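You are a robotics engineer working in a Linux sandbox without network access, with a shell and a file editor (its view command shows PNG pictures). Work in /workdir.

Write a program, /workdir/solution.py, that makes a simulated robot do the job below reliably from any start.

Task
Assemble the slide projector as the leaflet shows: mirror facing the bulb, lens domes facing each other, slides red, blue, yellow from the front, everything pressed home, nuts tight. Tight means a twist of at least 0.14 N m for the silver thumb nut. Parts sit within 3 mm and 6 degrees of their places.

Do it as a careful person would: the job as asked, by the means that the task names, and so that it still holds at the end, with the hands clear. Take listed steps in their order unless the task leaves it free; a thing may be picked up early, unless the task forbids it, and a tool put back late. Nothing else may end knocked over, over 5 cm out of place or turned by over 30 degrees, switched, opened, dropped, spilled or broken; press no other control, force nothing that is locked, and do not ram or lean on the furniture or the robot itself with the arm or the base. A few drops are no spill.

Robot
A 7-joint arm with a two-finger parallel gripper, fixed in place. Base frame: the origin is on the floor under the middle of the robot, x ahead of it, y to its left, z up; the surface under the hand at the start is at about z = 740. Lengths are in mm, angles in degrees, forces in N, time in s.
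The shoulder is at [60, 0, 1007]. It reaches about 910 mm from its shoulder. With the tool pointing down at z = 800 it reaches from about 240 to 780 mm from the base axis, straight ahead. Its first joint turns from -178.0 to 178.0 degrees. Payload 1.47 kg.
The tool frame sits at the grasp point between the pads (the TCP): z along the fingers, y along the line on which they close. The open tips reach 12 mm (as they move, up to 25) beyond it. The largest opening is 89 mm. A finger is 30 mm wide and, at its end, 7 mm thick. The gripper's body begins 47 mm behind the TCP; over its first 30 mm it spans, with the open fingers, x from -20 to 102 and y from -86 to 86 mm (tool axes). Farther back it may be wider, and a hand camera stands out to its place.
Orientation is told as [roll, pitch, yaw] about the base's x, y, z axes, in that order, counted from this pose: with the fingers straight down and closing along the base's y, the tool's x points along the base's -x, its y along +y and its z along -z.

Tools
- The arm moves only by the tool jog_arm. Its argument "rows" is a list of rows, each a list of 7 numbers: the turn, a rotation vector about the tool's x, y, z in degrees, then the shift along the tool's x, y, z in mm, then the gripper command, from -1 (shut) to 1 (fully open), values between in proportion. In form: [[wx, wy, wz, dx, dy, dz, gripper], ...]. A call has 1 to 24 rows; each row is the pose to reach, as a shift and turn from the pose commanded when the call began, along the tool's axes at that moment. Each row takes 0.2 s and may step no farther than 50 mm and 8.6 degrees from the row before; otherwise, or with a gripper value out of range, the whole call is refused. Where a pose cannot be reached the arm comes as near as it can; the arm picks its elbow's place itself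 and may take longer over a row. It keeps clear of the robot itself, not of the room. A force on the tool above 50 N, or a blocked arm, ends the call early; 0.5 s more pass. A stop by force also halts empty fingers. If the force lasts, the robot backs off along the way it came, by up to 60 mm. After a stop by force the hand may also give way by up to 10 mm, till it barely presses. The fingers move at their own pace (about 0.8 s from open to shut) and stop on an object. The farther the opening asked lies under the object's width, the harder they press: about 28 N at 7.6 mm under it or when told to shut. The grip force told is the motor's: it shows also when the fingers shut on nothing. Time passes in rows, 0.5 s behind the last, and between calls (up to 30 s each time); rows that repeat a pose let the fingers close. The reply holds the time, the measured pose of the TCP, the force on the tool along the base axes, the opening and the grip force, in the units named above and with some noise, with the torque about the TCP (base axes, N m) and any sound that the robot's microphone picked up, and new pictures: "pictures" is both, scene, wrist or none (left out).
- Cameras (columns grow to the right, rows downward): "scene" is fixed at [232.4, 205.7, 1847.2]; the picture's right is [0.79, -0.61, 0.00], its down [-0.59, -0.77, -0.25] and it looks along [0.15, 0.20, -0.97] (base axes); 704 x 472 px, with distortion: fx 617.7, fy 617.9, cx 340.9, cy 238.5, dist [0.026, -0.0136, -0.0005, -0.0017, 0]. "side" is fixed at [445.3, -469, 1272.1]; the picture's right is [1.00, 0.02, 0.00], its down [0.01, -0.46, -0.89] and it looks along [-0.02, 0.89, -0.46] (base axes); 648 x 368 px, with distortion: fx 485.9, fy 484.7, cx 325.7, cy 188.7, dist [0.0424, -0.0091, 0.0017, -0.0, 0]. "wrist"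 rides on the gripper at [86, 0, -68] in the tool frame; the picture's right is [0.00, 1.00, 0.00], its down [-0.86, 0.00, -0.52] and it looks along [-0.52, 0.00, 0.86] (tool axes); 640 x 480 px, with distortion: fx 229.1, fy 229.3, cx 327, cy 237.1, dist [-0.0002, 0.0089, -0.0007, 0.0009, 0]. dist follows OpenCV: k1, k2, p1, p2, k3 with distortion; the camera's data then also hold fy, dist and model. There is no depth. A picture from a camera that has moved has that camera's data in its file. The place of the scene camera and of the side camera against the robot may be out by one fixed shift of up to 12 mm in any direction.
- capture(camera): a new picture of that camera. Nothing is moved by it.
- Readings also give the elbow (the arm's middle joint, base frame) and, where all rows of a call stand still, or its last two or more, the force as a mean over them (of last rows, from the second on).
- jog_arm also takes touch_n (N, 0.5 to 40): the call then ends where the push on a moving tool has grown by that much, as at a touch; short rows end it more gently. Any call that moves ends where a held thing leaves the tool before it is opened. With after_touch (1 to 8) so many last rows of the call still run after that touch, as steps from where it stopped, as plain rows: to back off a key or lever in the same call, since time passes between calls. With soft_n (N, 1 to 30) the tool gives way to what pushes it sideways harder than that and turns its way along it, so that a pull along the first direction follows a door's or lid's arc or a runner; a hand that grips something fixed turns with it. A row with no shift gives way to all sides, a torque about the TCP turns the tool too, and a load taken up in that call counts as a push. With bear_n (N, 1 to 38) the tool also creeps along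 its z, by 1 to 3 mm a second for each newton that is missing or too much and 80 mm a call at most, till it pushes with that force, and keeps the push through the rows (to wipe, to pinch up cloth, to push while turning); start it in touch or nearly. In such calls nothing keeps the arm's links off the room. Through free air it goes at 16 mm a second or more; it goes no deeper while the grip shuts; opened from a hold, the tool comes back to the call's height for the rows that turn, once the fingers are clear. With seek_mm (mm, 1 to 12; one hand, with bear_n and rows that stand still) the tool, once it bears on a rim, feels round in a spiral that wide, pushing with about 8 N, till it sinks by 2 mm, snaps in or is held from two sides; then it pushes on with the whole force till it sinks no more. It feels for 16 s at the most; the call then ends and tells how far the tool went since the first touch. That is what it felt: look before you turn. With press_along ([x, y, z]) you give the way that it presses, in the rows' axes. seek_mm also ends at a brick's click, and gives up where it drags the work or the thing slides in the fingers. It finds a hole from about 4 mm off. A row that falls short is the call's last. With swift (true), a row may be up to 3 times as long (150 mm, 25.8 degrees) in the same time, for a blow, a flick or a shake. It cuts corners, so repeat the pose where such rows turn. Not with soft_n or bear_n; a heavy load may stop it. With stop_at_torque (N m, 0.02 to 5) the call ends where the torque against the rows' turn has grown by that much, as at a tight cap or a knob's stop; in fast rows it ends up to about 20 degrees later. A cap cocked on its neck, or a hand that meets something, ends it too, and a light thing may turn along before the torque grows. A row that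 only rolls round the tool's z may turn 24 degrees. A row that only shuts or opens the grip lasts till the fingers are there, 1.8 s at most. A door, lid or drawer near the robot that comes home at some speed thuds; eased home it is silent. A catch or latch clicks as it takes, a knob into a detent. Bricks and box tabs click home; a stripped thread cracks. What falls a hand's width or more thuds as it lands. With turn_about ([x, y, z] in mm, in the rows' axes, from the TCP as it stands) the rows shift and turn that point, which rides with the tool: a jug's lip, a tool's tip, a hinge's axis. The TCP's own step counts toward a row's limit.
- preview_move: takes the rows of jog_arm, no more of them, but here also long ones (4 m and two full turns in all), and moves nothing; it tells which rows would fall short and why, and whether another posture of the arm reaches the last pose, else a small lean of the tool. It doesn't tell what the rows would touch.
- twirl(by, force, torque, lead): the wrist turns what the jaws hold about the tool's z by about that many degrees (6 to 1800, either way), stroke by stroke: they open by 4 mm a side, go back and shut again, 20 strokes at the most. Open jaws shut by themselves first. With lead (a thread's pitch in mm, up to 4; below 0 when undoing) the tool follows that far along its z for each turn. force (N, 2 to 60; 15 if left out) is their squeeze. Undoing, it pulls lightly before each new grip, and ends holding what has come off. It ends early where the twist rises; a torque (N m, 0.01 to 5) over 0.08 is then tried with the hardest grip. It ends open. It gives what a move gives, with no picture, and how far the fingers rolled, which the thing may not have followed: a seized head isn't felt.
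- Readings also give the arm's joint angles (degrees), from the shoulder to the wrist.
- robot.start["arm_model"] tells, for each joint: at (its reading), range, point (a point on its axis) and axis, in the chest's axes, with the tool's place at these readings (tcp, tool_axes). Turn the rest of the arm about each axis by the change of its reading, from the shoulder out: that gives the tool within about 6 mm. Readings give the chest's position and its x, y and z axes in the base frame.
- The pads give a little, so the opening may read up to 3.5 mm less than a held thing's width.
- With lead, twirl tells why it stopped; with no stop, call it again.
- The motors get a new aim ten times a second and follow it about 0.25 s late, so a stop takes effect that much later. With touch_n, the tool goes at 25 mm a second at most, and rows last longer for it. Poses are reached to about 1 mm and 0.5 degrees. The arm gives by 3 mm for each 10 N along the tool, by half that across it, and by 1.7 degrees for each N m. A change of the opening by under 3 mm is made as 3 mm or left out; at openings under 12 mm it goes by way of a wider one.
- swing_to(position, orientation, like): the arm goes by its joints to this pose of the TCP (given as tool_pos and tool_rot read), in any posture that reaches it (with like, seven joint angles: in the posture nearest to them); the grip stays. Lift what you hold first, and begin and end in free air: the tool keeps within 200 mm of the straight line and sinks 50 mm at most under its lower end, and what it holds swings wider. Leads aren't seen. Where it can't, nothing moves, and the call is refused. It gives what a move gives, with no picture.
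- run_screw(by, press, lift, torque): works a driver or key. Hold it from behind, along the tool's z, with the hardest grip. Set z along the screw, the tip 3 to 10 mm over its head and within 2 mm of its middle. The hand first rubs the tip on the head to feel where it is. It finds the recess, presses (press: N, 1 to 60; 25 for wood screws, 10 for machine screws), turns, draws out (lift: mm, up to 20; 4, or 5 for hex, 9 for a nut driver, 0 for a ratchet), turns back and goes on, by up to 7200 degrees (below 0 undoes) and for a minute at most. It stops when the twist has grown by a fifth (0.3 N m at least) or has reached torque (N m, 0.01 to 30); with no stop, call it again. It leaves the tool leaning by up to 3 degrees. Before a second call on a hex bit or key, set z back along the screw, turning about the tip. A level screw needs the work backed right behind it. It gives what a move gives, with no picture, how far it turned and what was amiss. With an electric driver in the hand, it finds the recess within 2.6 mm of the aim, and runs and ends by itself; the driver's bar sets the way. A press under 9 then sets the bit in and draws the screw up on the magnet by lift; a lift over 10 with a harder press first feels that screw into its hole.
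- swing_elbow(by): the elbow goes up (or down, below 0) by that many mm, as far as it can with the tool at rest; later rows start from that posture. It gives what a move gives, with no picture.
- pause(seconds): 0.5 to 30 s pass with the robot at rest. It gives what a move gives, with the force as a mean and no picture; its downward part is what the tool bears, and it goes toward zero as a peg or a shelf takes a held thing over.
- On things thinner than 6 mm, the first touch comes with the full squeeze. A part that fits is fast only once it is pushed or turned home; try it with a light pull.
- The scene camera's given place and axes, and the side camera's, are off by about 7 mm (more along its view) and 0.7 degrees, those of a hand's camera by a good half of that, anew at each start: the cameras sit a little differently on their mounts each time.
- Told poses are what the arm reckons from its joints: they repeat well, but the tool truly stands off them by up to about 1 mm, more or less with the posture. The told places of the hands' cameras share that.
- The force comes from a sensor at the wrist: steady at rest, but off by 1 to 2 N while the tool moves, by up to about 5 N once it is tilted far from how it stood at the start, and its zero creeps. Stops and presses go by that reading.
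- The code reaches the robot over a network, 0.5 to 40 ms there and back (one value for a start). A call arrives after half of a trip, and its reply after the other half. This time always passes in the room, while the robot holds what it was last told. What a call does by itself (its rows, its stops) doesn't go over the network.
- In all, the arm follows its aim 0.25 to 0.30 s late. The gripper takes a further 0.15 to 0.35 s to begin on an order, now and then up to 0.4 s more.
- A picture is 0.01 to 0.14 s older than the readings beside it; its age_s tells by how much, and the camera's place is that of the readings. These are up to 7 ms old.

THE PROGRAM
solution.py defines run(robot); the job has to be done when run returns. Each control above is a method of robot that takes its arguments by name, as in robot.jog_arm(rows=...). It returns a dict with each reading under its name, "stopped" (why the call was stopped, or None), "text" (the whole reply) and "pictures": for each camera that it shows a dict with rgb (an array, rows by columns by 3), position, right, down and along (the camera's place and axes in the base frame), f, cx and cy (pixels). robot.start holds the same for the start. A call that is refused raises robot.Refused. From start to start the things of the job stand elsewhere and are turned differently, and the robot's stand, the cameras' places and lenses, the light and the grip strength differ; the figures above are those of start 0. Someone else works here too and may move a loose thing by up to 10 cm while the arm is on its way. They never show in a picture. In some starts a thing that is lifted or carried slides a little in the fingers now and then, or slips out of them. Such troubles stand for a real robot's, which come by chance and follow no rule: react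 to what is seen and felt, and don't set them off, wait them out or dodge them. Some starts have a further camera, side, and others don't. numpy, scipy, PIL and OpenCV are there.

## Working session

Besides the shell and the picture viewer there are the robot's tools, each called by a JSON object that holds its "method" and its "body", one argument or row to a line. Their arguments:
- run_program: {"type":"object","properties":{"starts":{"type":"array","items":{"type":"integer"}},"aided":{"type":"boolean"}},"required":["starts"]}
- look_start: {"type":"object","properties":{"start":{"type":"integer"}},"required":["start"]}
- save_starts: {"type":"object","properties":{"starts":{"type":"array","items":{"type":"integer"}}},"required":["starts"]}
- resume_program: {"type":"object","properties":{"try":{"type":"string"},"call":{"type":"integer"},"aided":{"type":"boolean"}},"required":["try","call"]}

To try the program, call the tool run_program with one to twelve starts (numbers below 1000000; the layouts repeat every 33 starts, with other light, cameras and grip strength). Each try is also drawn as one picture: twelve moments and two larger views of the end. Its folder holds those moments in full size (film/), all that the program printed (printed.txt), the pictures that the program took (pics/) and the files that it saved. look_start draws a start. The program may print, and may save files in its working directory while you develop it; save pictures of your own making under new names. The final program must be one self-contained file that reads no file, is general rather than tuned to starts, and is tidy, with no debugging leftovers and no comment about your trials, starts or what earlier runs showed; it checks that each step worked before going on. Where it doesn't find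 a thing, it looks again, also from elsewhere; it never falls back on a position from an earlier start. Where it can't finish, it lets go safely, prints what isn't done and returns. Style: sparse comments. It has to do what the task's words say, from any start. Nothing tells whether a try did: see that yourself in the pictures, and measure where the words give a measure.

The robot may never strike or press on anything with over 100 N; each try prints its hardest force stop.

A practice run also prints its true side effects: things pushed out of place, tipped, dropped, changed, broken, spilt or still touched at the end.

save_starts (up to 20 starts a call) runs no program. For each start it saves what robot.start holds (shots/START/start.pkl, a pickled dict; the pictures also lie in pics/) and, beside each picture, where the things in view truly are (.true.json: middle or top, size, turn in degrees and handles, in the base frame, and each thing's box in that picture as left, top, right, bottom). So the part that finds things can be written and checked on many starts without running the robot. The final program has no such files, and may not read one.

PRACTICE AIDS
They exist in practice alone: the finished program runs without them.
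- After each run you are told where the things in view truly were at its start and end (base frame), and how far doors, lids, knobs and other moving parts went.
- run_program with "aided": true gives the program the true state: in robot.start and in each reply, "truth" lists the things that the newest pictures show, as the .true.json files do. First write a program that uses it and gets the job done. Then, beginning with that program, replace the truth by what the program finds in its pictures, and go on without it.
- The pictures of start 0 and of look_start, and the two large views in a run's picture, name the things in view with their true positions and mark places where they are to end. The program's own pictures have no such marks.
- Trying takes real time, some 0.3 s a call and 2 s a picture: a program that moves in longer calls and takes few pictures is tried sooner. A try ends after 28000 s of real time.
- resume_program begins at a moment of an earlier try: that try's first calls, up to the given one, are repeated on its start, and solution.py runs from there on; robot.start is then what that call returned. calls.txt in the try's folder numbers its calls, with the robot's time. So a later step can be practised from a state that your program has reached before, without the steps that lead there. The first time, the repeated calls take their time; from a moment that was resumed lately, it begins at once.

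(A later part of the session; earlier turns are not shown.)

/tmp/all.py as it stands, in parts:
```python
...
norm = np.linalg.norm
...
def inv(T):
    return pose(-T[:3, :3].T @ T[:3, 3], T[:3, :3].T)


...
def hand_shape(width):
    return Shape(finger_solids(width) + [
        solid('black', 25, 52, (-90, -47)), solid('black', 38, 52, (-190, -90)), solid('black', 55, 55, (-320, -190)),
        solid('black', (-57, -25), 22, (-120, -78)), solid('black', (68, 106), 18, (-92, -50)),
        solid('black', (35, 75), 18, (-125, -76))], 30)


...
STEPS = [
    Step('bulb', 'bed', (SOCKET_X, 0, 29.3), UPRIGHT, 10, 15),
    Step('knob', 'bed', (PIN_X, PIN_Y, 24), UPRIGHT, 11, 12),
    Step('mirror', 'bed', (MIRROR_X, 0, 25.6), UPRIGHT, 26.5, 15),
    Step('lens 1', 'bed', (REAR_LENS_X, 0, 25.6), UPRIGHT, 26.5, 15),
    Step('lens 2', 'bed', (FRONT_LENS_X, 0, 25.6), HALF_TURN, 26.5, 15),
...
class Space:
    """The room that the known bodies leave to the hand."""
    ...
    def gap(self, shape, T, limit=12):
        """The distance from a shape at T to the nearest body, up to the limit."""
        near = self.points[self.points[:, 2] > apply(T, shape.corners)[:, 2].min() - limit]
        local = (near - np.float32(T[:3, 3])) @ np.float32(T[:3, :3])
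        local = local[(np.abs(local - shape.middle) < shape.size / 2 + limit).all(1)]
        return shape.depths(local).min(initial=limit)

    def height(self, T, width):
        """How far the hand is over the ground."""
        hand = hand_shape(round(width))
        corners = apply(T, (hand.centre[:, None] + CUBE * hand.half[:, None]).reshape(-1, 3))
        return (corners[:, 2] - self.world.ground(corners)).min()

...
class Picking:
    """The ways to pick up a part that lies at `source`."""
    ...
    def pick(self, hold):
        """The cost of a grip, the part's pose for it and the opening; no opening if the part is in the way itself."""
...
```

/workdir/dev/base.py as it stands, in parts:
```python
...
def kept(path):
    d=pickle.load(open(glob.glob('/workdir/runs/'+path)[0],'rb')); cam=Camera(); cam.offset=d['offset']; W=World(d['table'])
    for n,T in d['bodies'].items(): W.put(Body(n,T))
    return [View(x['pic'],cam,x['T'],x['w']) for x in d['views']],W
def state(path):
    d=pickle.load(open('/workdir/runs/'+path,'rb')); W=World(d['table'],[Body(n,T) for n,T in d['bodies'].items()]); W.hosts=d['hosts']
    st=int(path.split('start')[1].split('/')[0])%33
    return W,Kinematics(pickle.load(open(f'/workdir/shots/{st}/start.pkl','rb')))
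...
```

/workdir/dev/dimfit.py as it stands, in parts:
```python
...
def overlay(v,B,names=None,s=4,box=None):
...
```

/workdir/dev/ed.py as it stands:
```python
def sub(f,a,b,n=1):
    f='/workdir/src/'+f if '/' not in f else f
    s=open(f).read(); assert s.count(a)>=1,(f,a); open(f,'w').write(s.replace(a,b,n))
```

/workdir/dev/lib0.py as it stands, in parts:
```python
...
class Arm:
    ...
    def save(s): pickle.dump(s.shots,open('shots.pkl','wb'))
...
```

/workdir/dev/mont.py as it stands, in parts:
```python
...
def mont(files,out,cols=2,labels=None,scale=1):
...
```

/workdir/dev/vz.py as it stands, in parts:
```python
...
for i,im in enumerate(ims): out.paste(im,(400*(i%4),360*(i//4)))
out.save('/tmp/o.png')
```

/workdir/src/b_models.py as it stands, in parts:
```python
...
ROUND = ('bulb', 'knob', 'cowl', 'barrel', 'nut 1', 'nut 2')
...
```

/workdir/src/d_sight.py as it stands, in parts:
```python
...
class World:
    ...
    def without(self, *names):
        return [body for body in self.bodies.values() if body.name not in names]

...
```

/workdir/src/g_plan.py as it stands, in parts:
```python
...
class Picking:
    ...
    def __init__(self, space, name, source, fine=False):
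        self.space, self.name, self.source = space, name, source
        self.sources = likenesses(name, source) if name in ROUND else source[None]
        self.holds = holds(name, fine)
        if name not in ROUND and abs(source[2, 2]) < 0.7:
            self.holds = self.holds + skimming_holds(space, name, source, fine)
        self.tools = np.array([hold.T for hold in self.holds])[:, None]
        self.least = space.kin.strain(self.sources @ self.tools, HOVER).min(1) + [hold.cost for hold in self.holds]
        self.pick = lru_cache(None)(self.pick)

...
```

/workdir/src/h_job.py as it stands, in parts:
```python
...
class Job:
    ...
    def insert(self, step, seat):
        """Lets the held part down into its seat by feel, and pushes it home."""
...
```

```bash
cd /workdir && cat src/e_arm.py src/b_models.py
```

```text
# ---------------------------------------------------------------- the arm

DOWN = np.diag([-1.0, 1, -1])
FULL_OPENING = 88.8
MAX_STRETCH = 645


def reading_pose(reading):
    return pose(reading['tool_pos'], Rotation.from_euler('xyz', reading['tool_rot'], degrees=True).as_matrix() @ DOWN)


def between(A, B, share):
    turn = rotvec(B[:3, :3] @ A[:3, :3].T)
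    return pose(A[:3, 3] + share * (B[:3, 3] - A[:3, 3]), rot(turn, share) @ A[:3, :3])


def line(A, B, step=40.0, turn=7.5):
    """Evenly spaced poses after A up to B."""
    n = max(norm(B[:3, 3] - A[:3, 3]) / step, norm(rotvec(B[:3, :3] @ A[:3, :3].T)) / turn)
    n = max(1, int(np.ceil(n)))
    return [between(A, B, k / n) for k in range(1, n + 1)]


def wrist_of(T):
    return T[..., :3, 3] - 247 * T[..., :3, 2]


class Kinematics:
    def __init__(self, start):
        model = start['arm_model']
        chest = pose(start['chest position'], np.array(start['chest axes']).T)
        self.zero, self.limits = np.array(model['at']), np.array(model['range'])
        self.points, self.axes = apply(chest, model['point']), unit(np.array(model['axis']) @ chest[:3, :3].T)
        self.tool = chest @ pose(model['tcp'], orthonormal(np.array(model['tool_axes']).T))
        self.shoulder = self.points[1]

    def forward(self, q):
        """The tool's pose, and a point and the axis of each joint."""
        R, t = np.eye(3), np.zeros(3)
        points, axes = np.empty((7, 3)), np.empty((7, 3))
        for i, angle in enumerate(q - self.zero):
            points[i], axes[i] = R @ self.points[i] + t, R @ self.axes[i]
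            R = R @ rot(self.axes[i], angle)
            t = points[i] - R @ self.points[i]
        return pose(t, R) @ self.tool, points, axes

    def bearing(self, point):
        return heading(point - self.shoulder)

    def stretch(self, T):
        """The least distance from shoulder to wrist with the tool at T."""
        rel, z = wrist_of(T) - self.shoulder, T[..., :3, 2]
        return np.hypot((rel * z).sum(-1), norm(np.cross(rel, z), axis=-1) - 76)

    def roll(self, T):
        """About the last joint's angle with the tool at T."""
        x, z = T[..., :3, 0], T[..., :3, 2]
        return wrap(self.bearing(wrist_of(T)) - heading(x + z * x[..., 2:] / (1.001 - z[..., 2:])))

    def strain(self, T, rise=0):
        """A quick measure of how awkward tool poses are for the arm."""
        stretch = np.maximum(self.stretch(T), self.stretch(shifted(T, rise * Z)))
        tilt = np.degrees(np.arccos(np.clip(-T[..., 2, 2], -1, 1)))
        cost = (tilt / 25) ** 2 + (np.maximum(stretch - 610, 0) / 25) ** 2 + (self.roll(T) / 150) ** 6
        return np.where((stretch > MAX_STRETCH) | (tilt > 80), np.inf, cost)

    def solve(self, T, seed=None):
        """Joint angles for a tool pose, elbow up and clear of the limits, or None."""
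        if self.stretch(T) > MAX_STRETCH:
            return None
        if seed is None:
            seed = [self.bearing(wrist_of(T)), 30, 0, 95, 0, 50, np.clip(self.roll(T), -160, 160)]
        q = np.array(seed, float)
        low, high = self.limits[:, 0] + 6, self.limits[:, 1] - 6
        low[3] = 28
        for i in range(40):
            now, points, axes = self.forward(q)
            turn = cv2.Rodrigues(T[:3, :3] @ now[:3, :3].T)[0][:, 0]
            error = np.r_[T[:3, 3] - now[:3, 3], 200 * turn]
            if norm(error) < 0.5 and i > 6:
                return q
            J = np.vstack([np.cross(axes, now[:3, 3] - points).T, 200 * axes.T])
            inverse = J.T @ np.linalg.inv(J @ J.T + 30 * np.eye(6))
            wish = -q * [0, 0, 0.4, 0, 0.1, 0, 0] * (i < 6)
            step = np.degrees(inverse @ error) + wish - inverse @ J @ wish
            q = np.clip(q + step * min(1, 25 / max(np.abs(step).max(), 1e-9)), low, high)
        return None


class Arm:
    def __init__(self, robot):
        self.robot, self.reading = robot, robot.start
        self.kin = Kinematics(robot.start)
        self.opening, self.snapped = FULL_OPENING, False

    @property
    def T(self):
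        return reading_pose(self.reading)

    @property
    def joints(self):
        return np.array(self.reading['joint angles'])

    @property
    def width(self):
        return self.reading['grip_width']

    @property
    def force(self):
        return np.array(self.reading['contact_force'])

    @property
    def holds_something(self):
        return self.width > self.opening + (3 if self.opening else 1)

    def call(self, name, **arguments):
        self.reading = getattr(self.robot, name)(**arguments)
        self.snapped |= any(line.startswith('heard') and 'snap' in line for line in self.reading['text'].splitlines())
        return self.reading['stopped']

    def follow(self, path, origin=None, **options):
        """Runs through tool poses, reckoned from `origin` or the measured pose. Returns why it was stopped."""
        path = list(path)
        while path:
            here, origin = self.T if origin is None else origin, None
            rows, last = [], np.zeros(6)
            grip = float(np.clip(2 * self.opening / FULL_OPENING - 1, -1, 1))
            while path and len(rows) < 24 and norm(last[:3]) < 120:
                rel = inv(here) @ path[0]
                step = np.r_[rotvec(rel[:3, :3]), rel[:3, 3]] - last
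                excess = max(norm(step[:3]) / 8.4, norm(step[3:]) / 49)
                last = last + step / (1 if excess <= 1 else np.ceil(excess))
                rows.append([*map(float, last), grip])
                if excess <= 1:
                    path.pop(0)
            stopped = self.call('jog_arm', rows=rows, **options)
            if stopped:
                return stopped
        return None

    def move(self, T, step=40.0, **options):
        return self.follow(line(self.T, T, step), **options)

    def lift_elbow(self):
        """Brings the elbow back up if it has drifted to one side."""
        joints = self.kin.solve(self.T)
        sag = 0 if joints is None else self.kin.forward(joints)[1][3, 2] - self.kin.forward(self.joints)[1][3, 2]
        log('sag', round(sag), self.joints.round()) if sag > 25 else None
        return self.call('swing_elbow', by=float(sag)) if sag > 25 else None

    def grip(self, opening):
        self.opening = opening
        return self.follow([self.T])

    def descend(self, goal, heights, touch):
        """Sinks through the heights over a pose until a touch, averaging out the servo error on the first three."""
        origin = self.T
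        for k, height in enumerate(heights[:3], 2):
            T = shifted(goal, height * Z)
            stopped = self.follow(line(origin, T, 5), origin, touch_n=touch)
            if stopped:
                return stopped
            origin = between(T, self.T, 1 / k)
        return self.follow([shifted(goal, height * Z) for height in heights[3:]], origin, touch_n=touch)

    def bear(self, force, aside=(0, 0, 0), **options):
        """Pushes straight down with a force."""
        return self.follow([shifted(self.T, aside)] * 6, bear_n=force, press_along=(-self.T[2, :3]).tolist(), **options)


def capped(make, z):
    """A dark upright solid with a bright top."""
    return [make('iron', (z[0], z[1] - 0.6)), make('steel', (z[1] - 0.6, z[1]))]


def channels(material, x, y, gap, span, z):
    """Two upright U profiles around (x, y) that take a plate 2 * gap thick and 2 * span wide."""
    solids = []
    for side in (-1, 1):
        end = y + side * span
        solids.append(solid(material, (x - gap - 2.85, x + gap + 2.85), (end, end + side * 2.85), z))
        solids += [solid(material, (x + s * gap, x + s * (gap + 2.85)), (end - side * 4.3, end), z)
                   for s in (-1, 1)]
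    return solids


MIRROR_X, REAR_LENS_X, FILTER_X, FRONT_LENS_X = -139, -69, -41, -13
SOCKET_X, GATE_X, STUD_X, STUD_Y, PIN_X, PIN_Y = -104, 28, 93.9, 37, 140, -49
PLATE_RACKS = [(x, -85, 9) for x in (-95, -45, 5, 55)]
SLIDE_RACKS = [(x, -90, 9) for x in (-100, -60, -20)]
NUT_PEGS, STRAP_RACK = [(45, -95, 9), (98, -95, 9)], (0, -10, 17)
SLIDE_PITCH, CHIMNEY_X = 58, -28.2
BOARD = solid('wood', 124.7, 134.7, (0, 9))


def bed_shape():
    solids = [solid('iron', 159.6, 67.8, (0, 18)), solid('black', (-151, -0.8), 35.5, (18, 23)),
              rod('cream', 11.4, (23, 39), SOCKET_X), rod('hole', 6.6, (39, 39.05), SOCKET_X),
              rod('brass', 6.8, (18, 23.5), PIN_X, PIN_Y), rod('steel', 2.6, (23.5, 34.7), PIN_X, PIN_Y),
              solid('iron', (80, 108), 28, (18, 28), edges=False)]
    for x in (MIRROR_X, REAR_LENS_X, FILTER_X, FRONT_LENS_X):
        solids += channels('black', x, 0, 4.4, 28.4, (23, 51.3))
        solids += channels('steel', x, 0, 4.4, 28.4, (51.3, 51.9))
    for s in (-1, 1):
        solids += capped(lambda m, z: solid(m, (GATE_X + s * 8.5, GATE_X + s * 11.3), 39.7, z), (18, 30.8))
        solids += capped(lambda m, z: solid(m, (GATE_X - 8.5, GATE_X + 8.5), (s * 30.7, s * 33.5), z), (18, 25.3))
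        solids += capped(lambda m, z: rod(m, 6.4, z, STUD_X, s * STUD_Y), (18, 77.2))
        solids.append(rod('steel', 2.9, (77.2, 95.8), STUD_X, s * STUD_Y))
        solids += [solid('iron', (80, 108), (s * y, s * 28), (y + 21, y + 28), edges=False) for y in (7, 14, 21, 27)]
    return Shape(solids)


def optics_board_shape():
    solids = [BOARD, rod('rack', 11.4, (9, 22.5), 102, -85)]
    for x, y, _ in PLATE_RACKS:
        solids += channels('rack', x, y, 5, 29, (9, 23))
    return Shape(solids, 4)


def slides_board_shape():
    solids = [BOARD, solid('rack', (15.5, 44.5), (76, 104), (9, 18), edges=False)]
    solids += channels('rack', -95, 45, 9, 31, (9, 20))
    solids += [solid('rack', 19.8, (y - 3.8, y + 3.8), (9, 17)) for y in (-30, 10)]
    solids += [rod('rack', 2.2, (9, 17), x, y, edges=False) for x, y, _ in NUT_PEGS]
    for x, y, _ in SLIDE_RACKS:
        solids += channels('rack', x, y, 2, 25.8, (9, 22.5))
    return Shape(solids, 4)


def leaflet_shape():
    sheet = [solid('paper', (0.577 * z, 0.577 * z + 7), 210, (z, z + 11), edges=False) for z in range(2, 270, 11)]
    return Shape([solid('paper', (0, 190), 210, (0, 2))] + sheet, 8)


def plate_shape(material, faces, dome=()):
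    """A framed glass standing on the origin; its mirror side or dome looks along +x."""
    solids = [solid(material, 3.8, 27.8, (0, 59.8))]
    solids += [solid('glass', (s * 3.8, s * 3.85), 22, (8.4, 52.4), 0) for s in faces]
    solids += [solid('glass', (x - 2, x), r, (30 - r, 30 + r), 0, edges=False) for x, r in dome]
    return Shape(solids, 2)


def slide_shape(material):
    windows = [solid('glass', (s * 1.4, s * 1.45), 17, (13, 37), edges=False) for s in (-1, 1)]
    return Shape([solid(material, 1.4, 24.8, (0, 50))] + windows, 2)


def carrier_shape():
    solids = [solid('cream', 7.9, 29.7, (0, 13.5)), solid('cream', 7.9, 88.8, (13.5, 17))]
    for y in (-SLIDE_PITCH, 0, SLIDE_PITCH):
        solids += channels('cream', 0, y, 2.1, 25.5, (17, 43))
    return Shape(solids)


SHAPES = {
    'bed': bed_shape(),
    'board': Shape([BOARD], 4),
    'optics board': optics_board_shape(),
    'slides board': slides_board_shape(),
    'leaflet': leaflet_shape(),
    'hem': Shape([solid('paper', (0, 30), 210, (0, 2))], 8),
    'bulb': Shape([rod('brass', 6, (0, 11.5)), rod('brass', 9, (11.5, 17.9)), rod('cream', 11.65, (17.9, 49)),
                   rod('blue', 11.7, (49, 52)), rod('blue', 8, (52, 57), edges=False)], 1.5),
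    'knob': Shape([rod('cream', 13.1, (0, 18.1))], 1.5),
    'mirror': plate_shape('black', (1,)),
    'lens': plate_shape('brass', (-1, 1), ((5.85, 19), (7.85, 14), (9.85, 7))),
    'filter': plate_shape('green', (-1, 1)),
    'house': Shape([solid('maroon', 77, 38.1, (0, 76.7)), rod('maroon', 16.8, (76.7, 93.5), CHIMNEY_X),
                    rod('steel', 16.8, (93.5, 94.6), CHIMNEY_X), solid('black', (77, 77.1), 23, (12.7, 58.7), 0)]),
    'cowl': Shape([rod('black', 20.4, (0, 16)), rod('black', 12, (16, 20), edges=False)], 1.5),
    'barrel': Shape([rod('steel', 23.3, (-34.1, -22.5)), rod('black', 20.4, (-22.5, 6.6)),
                     rod('black', 24.9, (6.6, 34.1))], 2),
    'strap': Shape([solid('brass', 10.9, 45.9, (0, 7.9))]
                   + [rod('hole', 3.6, z, 0, y) for y in (-STUD_Y, STUD_Y) for z in ((7.9, 7.95), (-0.05, 0))], 1.5),
    'nut': Shape([rod('steel', 10.45, (0, 12.4)), rod('hole', 3, (12.4, 12.45)), rod('hole', 3, (-0.05, 0))], 1.2),
    'carrier': carrier_shape(),
    'red slide': slide_shape('red'),
    'blue slide': slide_shape('blue'),
    'yellow slide': slide_shape('yellow'),
}
BOARDS = ('optics board', 'slides board')
FIXTURES = BOARDS + ('board', 'bed', 'leaflet', 'hem')
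ROUND = ('bulb', 'knob', 'cowl', 'barrel', 'nut 1', 'nut 2')
SLIDES = ('red slide', 'blue slide', 'yellow slide')
PLATES = ('mirror', 'lens 1', 'lens 2', 'filter') + SLIDES
TWO_WAY = ('filter', 'strap', 'carrier') + SLIDES
RACKS = {
    'optics board': [(PLATES[:4], PLATE_RACKS)],
    'slides board': [(SLIDES, SLIDE_RACKS), (('strap',), [STRAP_RACK])],
}
UPRIGHT, LYING, HALF_TURN = np.eye(3), rot(Y, 90), rot(Z, 180)
HOMES = {
    'bulb': ('optics board', [pose((102, -85, 11))]),
    'carrier': ('slides board', [pose((-95, 45, 9))]),
    'strap': ('slides board', [pose(STRAP_RACK)]),
    'nut': ('slides board', [pose(peg) for peg in NUT_PEGS]),
}
USUAL = {'bulb': [UPRIGHT, LYING], 'barrel': [LYING]}
FALLEN = {'barrel': [UPRIGHT, rot(Y, 180)], 'house': [rot(X, 90), rot(X, -90)], 'bulb': [], 'strap': [LYING],
          'mirror': [LYING, LYING.T], 'lens': [LYING, LYING.T], 'cowl': [LYING, rot(Y, 180)]}


def kind_of(name):
    return name.rstrip(' 12')


def attitudes(name, fallen=False):
    """The ways in which a part may rest."""
    return USUAL.get(name, [UPRIGHT]) + (FALLEN.get(kind_of(name), [LYING]) if fallen else [])


def shape_of(name):
    return SHAPES[kind_of(name)]
```

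```bash
cd /workdir && cat src/a_geom.py
```

```text
"""Assembles the slide projector.

Every part has a solid model that is fitted to the hand camera's pictures.
Grips are chosen by reach and clearance, and each part is pushed home by feel.
Lengths are in mm, angles in degrees, forces in N.
"""
import itertools
from functools import cached_property, lru_cache

import cv2
import numpy as np
from scipy.spatial import ConvexHull, cKDTree
from scipy.spatial.transform import Rotation

X, Y, Z = np.eye(3)
norm = np.linalg.norm
CUBE = np.array(list(itertools.product((-1, 1), repeat=3)))
LATTICE = np.array(list(itertools.product((-1, 0, 1), repeat=3)))
TABLE_Z, BED_Z = 740, 758


# ---------------------------------------------------------------- poses

def rot(axis, angle):
    return cv2.Rodrigues(np.asarray(axis, float) * np.radians(angle))[0]


def rotvec(R):
    return Rotation.from_matrix(R).as_rotvec(degrees=True)


def pose(p=(0, 0, 0), R=None):
    T = np.eye(4)
    T[:3, 3] = p
    if R is not None:
        T[:3, :3] = R
    return T


def twist(change):
    return pose(change[:3], rot(change[3:], 1))


def untwist(T):
    return np.r_[T[:3, 3], rotvec(T[:3, :3])]


def inv(T):
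    return pose(-T[:3, :3].T @ T[:3, 3], T[:3, :3].T)


def apply(T, points):
    return np.asarray(points, float) @ T[:3, :3].T + T[:3, 3]


def shifted(T, by):
    return pose(by) @ T


def turned(T, R, about):
    return pose(about + R @ (T[:3, 3] - about), R @ T[:3, :3])


def unit(v):
    return v / np.maximum(norm(v, axis=-1, keepdims=True), 1e-9)


def heading(v):
    return np.degrees(np.arctan2(v[..., 1], v[..., 0]))


def wrap(angle):
    return (angle + 180) % 360 - 180


def angle_between(a, b):
    return np.degrees(np.arccos(np.clip(unit(a) @ unit(b), -1, 1)))


def aligning(a, b):
    """The smallest rotation that takes direction a to direction b."""
    return rot(unit(np.cross(a, b)), angle_between(a, b))


def orthonormal(M):
    u, _, v = np.linalg.svd(M)
    return u @ v


# ---------------------------------------------------------------- solid models

# Colour of a top face, and how much darker and brighter the material may look.
MATERIALS = {
    'table': ((78, 97, 81), 0.45, 1.4),
    'wood': ((165, 143, 106), 0.45, 1.3),
    'rack': ((135, 104, 70), 0.4, 1.25),
    'iron': ((66, 74, 70), 0.25, 1.35),
    'black': ((43, 42, 41), 0.15, 1.7),
    'steel': ((160, 160, 157), 0.5, 1.7),
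    'cream': ((180, 170, 141), 0.55, 1.3),
    'brass': ((128, 94, 32), 0.4, 2.0),
    'maroon': ((90, 40, 35), 0.45, 1.4),
    'green': ((47, 108, 70), 0.45, 1.4),
    'red': ((142, 42, 32), 0.45, 1.4),
    'blue': ((48, 74, 130), 0.4, 1.4),
    'yellow': ((175, 138, 36), 0.5, 1.35),
    'paper': ((140, 137, 126), 0.55, 1.5),
    'glass': ((128, 129, 112), 0.55, 1.3),
    'hole': ((46, 35, 22), 0.1, 2.0),
}
MATERIAL = {name: i for i, name in enumerate(MATERIALS)}
COLOURS = np.array([m[0] for m in MATERIALS.values()], float)


def solid(material, x, y, z, axis=-1, edges=True):
    """A box, or the cylinder along `axis` inside it. A lone number is a half size."""
    span = np.array([sorted(s) if np.ndim(s) else (-s, s) for s in (x, y, z)], float)
    return span.mean(1), np.diff(span)[:, 0] / 2, axis, MATERIAL[material], edges


def rod(material, radius, z, x=0, y=0, edges=True):
    return solid(material, (x - radius, x + radius), (y - radius, y + radius), z, 2, edges)


def spread(half, step):
    n = max(1, int(round(2 * half / step)))
    return ((np.arange(n) + 0.5) / n * 2 - 1) * half


class Shape:
    def __init__(self, solids, step=3.0):
        self.centre, self.half, self.axis, self.material, self.crisp = map(np.array, zip(*solids))
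        self.step = step
        self.round = np.flatnonzero(self.axis >= 0)
        self.radial = 1 - np.eye(3)[self.axis[self.round]]
        self.radius = (self.half[self.round] * self.radial).max(1, initial=0)
        low, high = (self.centre - self.half).min(0), (self.centre + self.half).max(0)
        self.middle, self.size = (low + high) / 2, high - low
        self.reach = norm(self.size) / 2

    def depths(self, points):
        """Signed distance of each point from each solid."""
        rel = points[:, None] - self.centre
        q = np.abs(rel) - self.half
        out = norm(np.maximum(q, 0), axis=2) + np.minimum(q.max(2), 0)
        if len(self.round):
            side = norm(rel[:, self.round] * self.radial, axis=2) - self.radius
            end = (q[:, self.round] * (1 - self.radial)).sum(2)
            out[:, self.round] = (np.hypot(np.maximum(side, 0), np.maximum(end, 0))
                                  + np.minimum(np.maximum(side, end), 0))
        return out

    def cast(self, origin, rays):
        """Where rays from one origin first hit: ray parameter, material and normal."""
        rel = origin - self.centre
        slope = 1 / np.where(np.abs(rays) < 1e-9, 1e-9, rays)
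        near, far = 0, np.inf
        for k in range(3):
            mid = -slope[:, k, None] * rel[:, k]
            half = np.abs(slope[:, k, None]) * self.half[:, k]
            near, far = np.maximum(near, mid - half), np.minimum(far, mid + half)
        if len(self.round):
            flat = rel[self.round] * self.radial
            a, b = rays ** 2 @ self.radial.T + 1e-12, rays @ flat.T
            disc = b * b - a * ((flat ** 2).sum(1) - self.radius ** 2)
            root = np.where(disc > 0, np.sqrt(np.abs(disc)), -np.inf)
            near[:, self.round] = np.maximum(near[:, self.round], (-b - root) / a)
            far[:, self.round] = np.minimum(far[:, self.round], (root - b) / a)
        near[near >= far] = np.inf
        i = near.argmin(1)
        t = near[np.arange(len(rays)), i]
        local = (rel[i] + np.minimum(t, 1e3)[:, None] * rays) / self.half[i]
        face = np.eye(3)[np.abs(local).argmax(1)]
        mantle = (self.axis[i] >= 0) & (np.abs(local[np.arange(len(i)), self.axis[i]]) < 0.999)
        face[mantle] = 1 - np.eye(3)[self.axis[i][mantle]]
        return t, self.material[i], unit(face * local)

    def rim(self, i, step):
        n = max(8, int(2 * np.pi * self.half[i, self.axis[i] - 1] / step))
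        angles = np.arange(n) * 2 * np.pi / n
        return np.roll(np.c_[0 * angles, np.cos(angles), np.sin(angles)], self.axis[i], 1)

    @cached_property
    def creases(self):
        """Points on the outer edges: place, tangent, outward direction and solid."""
        rows = []
        for i in np.flatnonzero(self.crisp):
            c, h, axes = self.centre[i], self.half[i], np.eye(3)
            if self.axis[i] >= 0:
                for end, out in itertools.product((-1, 1), self.rim(i, self.step)):
                    along = end * axes[self.axis[i]]
                    rows.append((c + h * (along + out), along, out, i))
                continue
            for k, s, t in itertools.product(range(3), (-1, 1), (-1, 1)):
                a, b = s * axes[k - 1], t * axes[k - 2]
                if h[k] > 0.5:
                    rows += [(c + h * (a + b) + u * axes[k], a, b, i)
                             for u in spread(h[k], max(self.step, h[k] / 25))]
        P, A, B, owner = map(np.array, zip(*rows))
        keep = np.ones(len(P), bool)
        for s, t in ((1, 1), (1, -1), (-1, 1)):
            keep &= self.depths(P + 0.02 * (s * A + t * B)).min(1) > 0
        return P[keep], np.cross(A, B)[keep], (A + B)[keep], owner[keep]

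    def edges(self, eye):
        """The creases, and the cylinders' outlines as seen from `eye`."""
        rows = [self.creases]
        for i, radial, r in zip(self.round, self.radial, self.radius):
            to_eye = (eye - self.centre[i]) * radial
            along = 1 - radial
            length = self.half[i] @ along
            if self.crisp[i] and length > 1 and norm(to_eye) > r:
                u = spread(length, self.step)[:, None]
                for side in (-1, 1):
                    out = rot(along, side * np.degrees(np.arccos(r / norm(to_eye)))) @ unit(to_eye)
                    rows.append((self.centre[i] + r * out + u * along, along + 0 * u, out + 0 * u,
                                 np.full(len(u), i)))
        return [np.concatenate(column) for column in zip(*rows)]

    @cached_property
    def patches(self):
        """Points spread over what shows from outside, the lesser colours early: place, normal and material."""
        rng, rows = np.random.default_rng(0), []
        for direction in unit(rng.normal(size=(120, 3))):
            eye = self.middle + 6 * self.reach * direction
            rays = self.middle + rng.uniform(-0.5, 0.5, (50, 3)) * self.size - eye
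            t, material, normal = self.cast(eye, rays)
            hit = np.isfinite(t)
            rows.append((eye + t[hit, None] * rays[hit], normal[hit], material[hit]))
        columns = [np.concatenate(column) for column in zip(*rows)]
        share = np.bincount(columns[2])[columns[2]] / len(columns[2])
        order = np.argsort(rng.exponential(np.where(share > 0.08, share, 1) ** 0.5))
        return [column[order] for column in columns]

    @cached_property
    def skin(self):
        """Points all over the outer surface, for clearance checks."""
        step, rows = max(3.0, self.step), []
        for i, (c, h) in enumerate(zip(self.centre, self.half)):
            ticks = [np.linspace(-s, s, int(2 * s / step) + 2) for s in h]
            for k in range(3) if self.axis[i] < 0 else [self.axis[i]]:
                grid = np.meshgrid(*[t[[0, -1]] if j == k else t for j, t in enumerate(ticks)])
                rows.append(c + np.stack(grid, -1).reshape(-1, 3))
            if self.axis[i] >= 0:
                along = np.eye(3)[self.axis[i]]
                rows += [c + h * self.rim(i, step) + u * along for u in ticks[self.axis[i]]]
        points = np.concatenate(rows)
        depth = np.concatenate([self.depths(p).min(1) for p in np.array_split(points, 20)])
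        return points[np.abs(depth) < 0.01]

    @cached_property
    def corners(self):
        return self.skin[ConvexHull(self.skin).vertices]

    @cached_property
    def main(self):
        """The material that shows most."""
        return np.bincount(self.patches[2][self.patches[2] != MATERIAL['glass']]).argmax()
```

```bash
cd /workdir && cat dev/fallen.py dev/base.py dev/plantest.py dev/drop.py dev/chk.py dev/lg.sh; ls runs | tail -20; grep -n "def hand_shape" -B25 -A25 src/c_view.py
```

```text
exec(open('/workdir/dev/plantest.py').read().split("if __name__")[0])
for a in sys.argv[1:]:
    run,n=a.split(':'); f=sorted(glob.glob(f'/workdir/runs/{run}/k???_{n}.pkl'))[-1]
    V,W=kept(f[len('/workdir/runs/'):]); _,kin=state(run+'/state_bulb.pkl')
    s=[s for s in STEPS if s.name==n.replace('_',' ')][0]
    print(a,plan_step(W,kin,s,0),flush=True)
import sys,pickle,json,os,glob,time
sys.path.insert(0,'/workdir/dev')
exec(compile(''.join(open(f).read() for f in sorted(glob.glob('/workdir/src/*.py'))),'/tmp/all.py','exec'))
open('/tmp/all.py','w').write(''.join(open(f).read() for f in sorted(glob.glob('/workdir/src/*.py'))))
from PIL import Image
from mont import mont
from tr import truth
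np.set_printoptions(precision=2,suppress=True,linewidth=170)
def load(st,run='009'):
    cam=Camera(); return [View(x['pic'],cam,x['T'],x['w']) for x in pickle.load(open(f'/workdir/runs/{run}_start{st}/shots.pkl','rb'))]
NAMES={'bed':'bed','mirror':'mirror','lens':'condenser','filter':'filter','house':'house','carrier':'carrier','red slide':'red glass','blue slide':'blue glass','yellow slide':'yellow glass','barrel':'barrel','strap':'strap','bulb':'bulb','cowl':'cowl','knob':'knob','nut':'nut'}
def err(b,st):
    k=NAMES.get(b.name.rstrip(' 12'))
    if not k: return np.r_[b.middle,heading(b.T[:3,0])].round(0)
    t=min((x for x in truth(st) if k in x['name']),key=lambda x:norm(b.middle-x['centre']))
    ax=b.T[:3,2] if k=='barrel' else b.T[:3,0]
    return np.r_[b.middle-t['centre'],wrap(heading(ax)-t['yaw']),angle_between(b.T[:3,2],Z),t['tilt']].round(1)
def overlay(v,B,s=2,names=None,box=None):
    im=cv2.resize(v.rgb,None,fx=s,fy=s,interpolation=cv2.INTER_CUBIC); im=(255*(im/255)**0.8).astype('u1'); allu=[]
    for b in B:
        if names and b.name not in names: continue
        o=Outline(b,v,B)
        if not len(o.points): continue
        uv,_=o.locate(); allu.append(uv)
        for u in (uv+.5)*s-.5: cv2.circle(im,tuple(np.int32(np.round(u*16))),12,(255,0,255),-1,cv2.LINE_AA,4)
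    if box:
        c=np.concatenate(allu) if allu else np.array([[320,240]]); c=(c.min(0)+c.max(0))/2*s
        return Image.fromarray(im).crop((int(c[0]-box[0]/2),int(c[1]-box[1]/2),int(c[0]+box[0]/2),int(c[1]+box[1]/2)))
    return Image.fromarray(im)
def kept(path):
    d=pickle.load(open(glob.glob('/workdir/runs/'+path)[0],'rb')); cam=Camera(); cam.offset=d['offset']; W=World(d['table'])
    for n,T in d['bodies'].items(): W.put(Body(n,T))
    return [View(x['pic'],cam,x['T'],x['w']) for x in d['views']],W
def state(path):
    d=pickle.load(open('/workdir/runs/'+path,'rb')); W=World(d['table'],[Body(n,T) for n,T in d['bodies'].items()]); W.hosts=d['hosts']
    st=int(path.split('start')[1].split('/')[0])%33
    return W,Kinematics(pickle.load(open(f'/workdir/shots/{st}/start.pkl','rb')))
def tilt(T): return round(angle_between(T[:3,2],-Z))
exec(open('/workdir/dev/base.py').read())
def true_world(st):
    W=World(None); W.table=np.array([[-300,-300],[1200,-300],[1200,1200],[-300,1200.]]); T=truth(st)
    def get(k): return [x for x in T if k in x['name']]
    def U(x,z): return pose((*x['centre'][:2],z),rot(Z,x['yaw']))
    W.put(Body('bed',U(get('bed')[0],740)))
    ob=U(get('filter')[0],740)@pose((-55,85,0)); W.put(Body('optics board',ob))
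    sb=U(get('red glass')[0],740)@pose((60,90,0)); W.put(Body('slides board',sb))
    for n,r in zip(('lens 1','mirror','lens 2','filter'),PLATE_RACKS): W.put(Body(n,ob@pose(r)))
    for n,r in zip(('yellow slide','red slide','blue slide'),SLIDE_RACKS): W.put(Body(n,sb@pose(r)))
    W.put(Body('strap',sb@pose(STRAP_RACK))); W.put(Body('nut 2',sb@pose((98,-95,9))))
    for n in ('house','barrel','carrier','cowl','bulb','knob','nut 1'):
        x=get(NAMES[n.rstrip(' 1')])[0]; R=rot(Z,x['yaw'])
        if n=='barrel' or (n=='bulb' and x['tilt']>45): R=R@LYING
        b=Body(n,pose(np.array(x['centre'])-R@shape_of(n).middle,R))
        if n not in('barrel','bulb') and x['tilt']>2:
            b=min(W.settlings(n,b.T),key=lambda c:abs(angle_between(c.T[:3,2],Z)-x['tilt']))
        W.put(b)
    return W
def tl(p): return p and (round(float(p.cost),1),p.hold.width,[tilt(T@p.hold.T) for T in (p.source,p.target)],p.rack and 'rack',p.target[:3,3].round().tolist())
def plan_step(W,kin,s,quiet=7.5):
    sp=Space(W,kin,s.name); tg=Goal(likenesses(s.name,shifted(s.place(W),5.3*(s.name in NUTS)*Z)),s.run+12,s.name in NUTS); o=[]
    for fine in (False,True):
        t1=time.time(); P=Picking(sp,s.name,W[s.name].T,fine); p=P.move(tg)
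        if p is None or p.cost>12:
            d=P.detour(tg,p.cost if p else np.inf)
            o.append(f"{s.name.upper()} fine={fine} direct {tl(p)} detour {tl(d)} {time.time()-t1:.0f}s")
            if p or d: break
        else:
            if p.cost>quiet: o.append(f'{s.name} {tl(p)[:3]}')
            break
    return o
if __name__=='__main__':
  for st in sys.argv[1:]:
    o=[]; t=time.time()
    if '_' in st:
        W,kin=state(st); done=pickle.load(open('/workdir/runs/'+st,'rb'))['done']
    else:
        W=true_world(int(st)); kin=Kinematics(pickle.load(open(f'/workdir/shots/{st}/start.pkl','rb'))); done=[]
    for s in STEPS:
        if s.name in done: continue
        o+=plan_step(W,kin,s)
        W.put(Body(s.name,W[s.host].T@s.seat))
    print(st,f'{time.time()-t:.0f}s',', '.join(o),flush=True)
DROP = {s.name for s in STEPS}
_rng = np.random.default_rng(int(time.time() * 1000) % 100000)
_insert = Job.insert
def insert(self, step, seat):
    arm = self.arm
    if step.host not in BOARDS and step.name in DROP:
        DROP.discard(step.name)
        way = unit((self.world['bed'].middle - arm.T[:3, 3]) * (1, 1, 0))
        by = way * _rng.choice([0, 0, 15, 40]) + Z * _rng.choice([0, 0, 25])
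        T = shifted(arm.T, by)
        if self.space(step.name).gap(shape_of(step.name), T @ self.grip) > 3:
            arm.move(T)
        closed = arm.opening
        arm.grip(min(arm.width + 5, FULL_OPENING)); arm.follow([arm.T] * 3); arm.grip(closed)
        log('DEV DROP', step.name, by)
        raise Trouble('dropped')
    return _insert(self, step, seat)
Job.insert = insert
Job.tighten = lambda self, step, height: self.release(shifted(step.place(self.world), 5.3 * Z))
_verify = Job.verify
Job.verify = lambda self, step: step.name in NUTS or _verify(self, step)
_work = Job.work
def work(self):
    todo = list(STEPS)
    for s in todo:
        STEPS[:] = [s]
        try:
            _work(self)
        except Jam as j:
            log('JAM', j)
            try: self.recover()
            except Exception as e: log('recover failed', e); self.let_go()
            self.lost.clear()
    STEPS[:] = todo
Job.work = work
"""usage: chk.py < text of 'truly, at the end' lines"""
import sys,re,numpy as np
DUE={'mirror':[(-139,0,796,0)],'condenser':[(-66,0,796,0),(-16,0,796,180)],'filter':[(-41,0,796,None)],'house':[(-76,0,808,0)],'carrier':[(28,0,781,None)],
'red glass':[(28,-58,802,None)],'blue glass':[(28,0,802,None)],'yellow glass':[(28,58,802,None)],'barrel':[(102,0,795.5,0)],'strap':[(94,0,821,None)],'bulb':[(-104,0,798,'r')],'cowl':[(-104,0,856,'r')],'knob':[(140,-49,773,'r')],'nut':[(94,37,831,'r'),(94,-37,831,'r')]}
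for line in sys.stdin:
    items=re.findall(r'([a-z\- ]+) middle \[([-\d.]+), ([-\d.]+), ([-\d.]+)\], turned ([-\d.]+)',line)
    if not items: continue
    b=np.array(items[0][1:],float); c,s=np.cos(np.radians(b[3])),np.sin(np.radians(b[3])); out=[]
    for n,*v in items[1:]:
        v=np.array(v,float); d=v[:2]-b[:2]; p=np.array([c*d[0]+s*d[1],-s*d[0]+c*d[1],v[2]])
        k=[k for k in DUE if k in n][0]; due=min(DUE[k],key=lambda q:np.linalg.norm(p-q[:3])); a=v[3]-b[3]
        a=0 if due[3]=='r' else (a+90)%180-90 if due[3] is None else (a-due[3]+180)%360-180
        out.append(f'{k} {np.linalg.norm(p-due[:3]):.1f}/{a:.0f}')
    print(', '.join(out))
#!/bin/bash
# usage: lg.sh run pattern
grep -E "${2:-==|TROUBLE|JAM|STOP|DROP|aside|find|>> (stop|the)}" /workdir/runs/$1/log.txt | grep -v -E "stops so far|torque asked" | sed -E 's/ +/ /g' | cut -c1-${3:-150}
013_start1
014_start1
015_start3
016_start33
016_start34
016_start35
016_start39
016_start40
016_start46
016_start57
016_start59
017_start33
017_start35
017_start40
017_start46
018_start35
019_start37
019_start38
019_start41
019_start46
1-# ---------------------------------------------------------------- pictures
2-
3-FLAT = (30, 30, 0.2, 0.1, 0.1, 20)
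4-RACKED = (2, 2, 0.3, 1, 1, 2)
5-STILL = (8, 8, 0.3, 0.8, 0.8, 6)
6-LOOSE = (30, 30, 4, 6, 6, 20)
7-
8-
9-def tip_length(width):
10-    """How far the finger tips reach beyond the TCP at an opening."""
11-    return np.sqrt(55 ** 2 - (width / 2 - 9) ** 2) - 30
12-
13-
14-def finger_solids(width):
15-    h, tip, solids = width / 2, tip_length(width), []
16-    for s in (-1, 1):
17-        solids += [solid('black', 15, (s * h, s * (h + 7)), (tip - 39, tip)),
18-                   solid('black', 8, (s * (h + 7), s * (h + 13)), (tip - 39, tip - 7)),
19-                   solid('black', 15, (s * h, s * (h + 17)), (tip - 70, tip - 39)),
20-                   solid('black', 10, (s * (h + 10), s * (h + 30)), (tip - 70, tip - 48)),
21-                   solid('black', 10, (s * (h + 10), s * (h + 42)), (tip - 88, tip - 60))]
22-    return solids
23-
24-
25-@lru_cache(None)
26:def hand_shape(width):
27-    return Shape(finger_solids(width) + [
28-        solid('black', 25, 52, (-90, -47)), solid('black', 38, 52, (-190, -90)), solid('black', 55, 55, (-320, -190)),
29-        solid('black', (-57, -25), 22, (-120, -78)), solid('black', (68, 106), 18, (-92, -50)),
30-        solid('black', (35, 75), 18, (-125, -76))], 30)
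31-
32-
33-class Body:
34-    """A shape at a pose. `play` is how far that pose may be off along and about the axes of `frame`."""
35-
36-    def __init__(self, name, T, play=FLAT, frame=None, shape=None):
37-        self.name, self.T, self.play = name, T, np.array(play, float)
38-        self.shape = shape or shape_of(name)
39-        self.frame = pose(self.middle) if frame is None else frame
40-        self.guess, self.change = T, np.zeros(6)
41-
42-    @property
43-    def middle(self):
44-        return apply(self.T, self.shape.middle)
45-
46-    def nudge(self, change):
47-        self.change = self.change + change
48-        self.T = self.frame @ twist(self.change) @ inv(self.frame) @ self.guess
49-
50-
51-def to_lab(rgb):
```

```bash
cd /workdir && cat > /tmp/t1.py <<'EOF'
exec(open('/workdir/dev/plantest.py').read().split("if __name__")[0])
from collections import Counter
run,n=sys.argv[1].split(':'); f=sorted(glob.glob(f'/workdir/runs/{run}/k???_{n}.pkl'))[-1]
V,W=kept(f[len('/workdir/runs/'):]); _,kin=state(run+'/state_bulb.pkl')
n=n.replace('_',' ')
s=[s for s in STEPS if s.name==n][0]
print(f); print(inv(W['slides board'].T)@W[n].T); print(W[n].middle, norm((W[n].middle-kin.shoulder)[:2]))
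sp=Space(W,kin,n)
P=Picking(sp,n,W[n].T,True)
print(len(P.holds), np.isfinite(P.least).sum())
c=Counter()
for h,l in zip(P.holds,P.least):
    if not np.isfinite(l): continue
    T=W[n].T@h.T
    hh=min(sp.height(T,w) for w in (h.width,h.width+7))
    g=sp.gap(hand_shape(round(h.width+7)),T,4)
    c[(hh>=h.floor, g>1.2, P.pick(h)[2] is not None)]+=1
print(c)
mont([overlay(v,W.without(),2,[n],(600,450)) for v in V[:2]],2).save('/tmp/o.png')
EOF
python3 /tmp/t1.py 019_start38:strap; cat dev/mont.py
```

```text
/workdir/runs/019_start38/k084_strap.pkl
[[  0.99   0.13   0.   -37.95]
 [ -0.13   0.99  -0.    -7.43]
 [ -0.     0.     1.     8.69]
 [  0.     0.     0.     1.  ]]
[614.96 212.42 752.71] 594.4826837078468
3720 1750
Counter({(np.False_, np.False_, False): 1712, (np.False_, np.True_, False): 30, (np.True_, np.False_, False): 8})
import sys
from PIL import Image, ImageDraw
def mont(files,out,cols=2,labels=None,scale=1):
    ims=[Image.open(f).convert('RGB') if isinstance(f,str) else f for f in files]
    if scale!=1: ims=[i.resize((int(i.width*scale),int(i.height*scale)),Image.LANCZOS) for i in ims]
    w=max(i.width for i in ims);h=max(i.height for i in ims)
    rows=(len(ims)+cols-1)//cols
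    M=Image.new('RGB',(w*cols,h*rows))
    for k,i in enumerate(ims):
        M.paste(i,((k%cols)*w,(k//cols)*h))
        ImageDraw.Draw(M).text(((k%cols)*w+3,(k//cols)*h+3),str(labels[k]) if labels else str(k),fill=(255,255,0))
    M.save(out)Traceback (most recent call last):
    format = EXTENSION[ext]
             ~~~~~~~~~^^^^^
KeyError: ''

The above exception was the direct cause of the following exception:

Traceback (most recent call last):
  File "/tmp/t1.py", line 19, in <module>
    mont([overlay(v,W.without(),2,[n],(600,450)) for v in V[:2]],2).save('/tmp/o.png')
    ~~~~^^^^^^^^^^^^^^^^^^^^^^^^^^^^^^^^^^^^^^^^^^^^^^^^^^^^^^^^^^^
  File "/workdir/dev/mont.py", line 12, in mont
    M.save(out)
    ~~~~~~^^^^^
ValueError: unknown file extension: 
```

```bash
cd /workdir && python3 - <<'EOF'
import sys; sys.path.insert(0,'dev')
from ed import sub
sub('src/g_plan.py',"if name not in ROUND and abs(source[2, 2]) < 0.7:","if name not in ROUND and (fine or abs(source[2, 2]) < 0.7):")
EOF
time python3 dev/fallen.py 019_start38:strap 019_start46:strap 019_start37:strap 2>&1 | cut -c1-400
```

```text
019_start38:strap ['STRAP fine=False direct None detour None 1s', 'strap (8.6, 22, [2, 2])']
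019_start46:strap ['STRAP fine=False direct None detour None 1s', 'STRAP fine=True direct None detour None 1s']
019_start37:strap ['STRAP fine=False direct None detour None 0s', 'STRAP fine=True direct None detour None 1s']
real	0m12.729s
user	0m13.452s
sys	0m0.223s
```

```bash
cd /workdir && time python3 dev/plantest.py 4 5 8 10 12 14 2>&1 | cut -c1-500
```

```text
4 13s 
5 4s 
8 4s 
10 3s house (8.9, 34, [15, 15])
12 4s bulb (9.8, 23.4, [45, 45])
14 3s 
real	0m31.158s
user	0m37.672s
sys	0m0.399s
```

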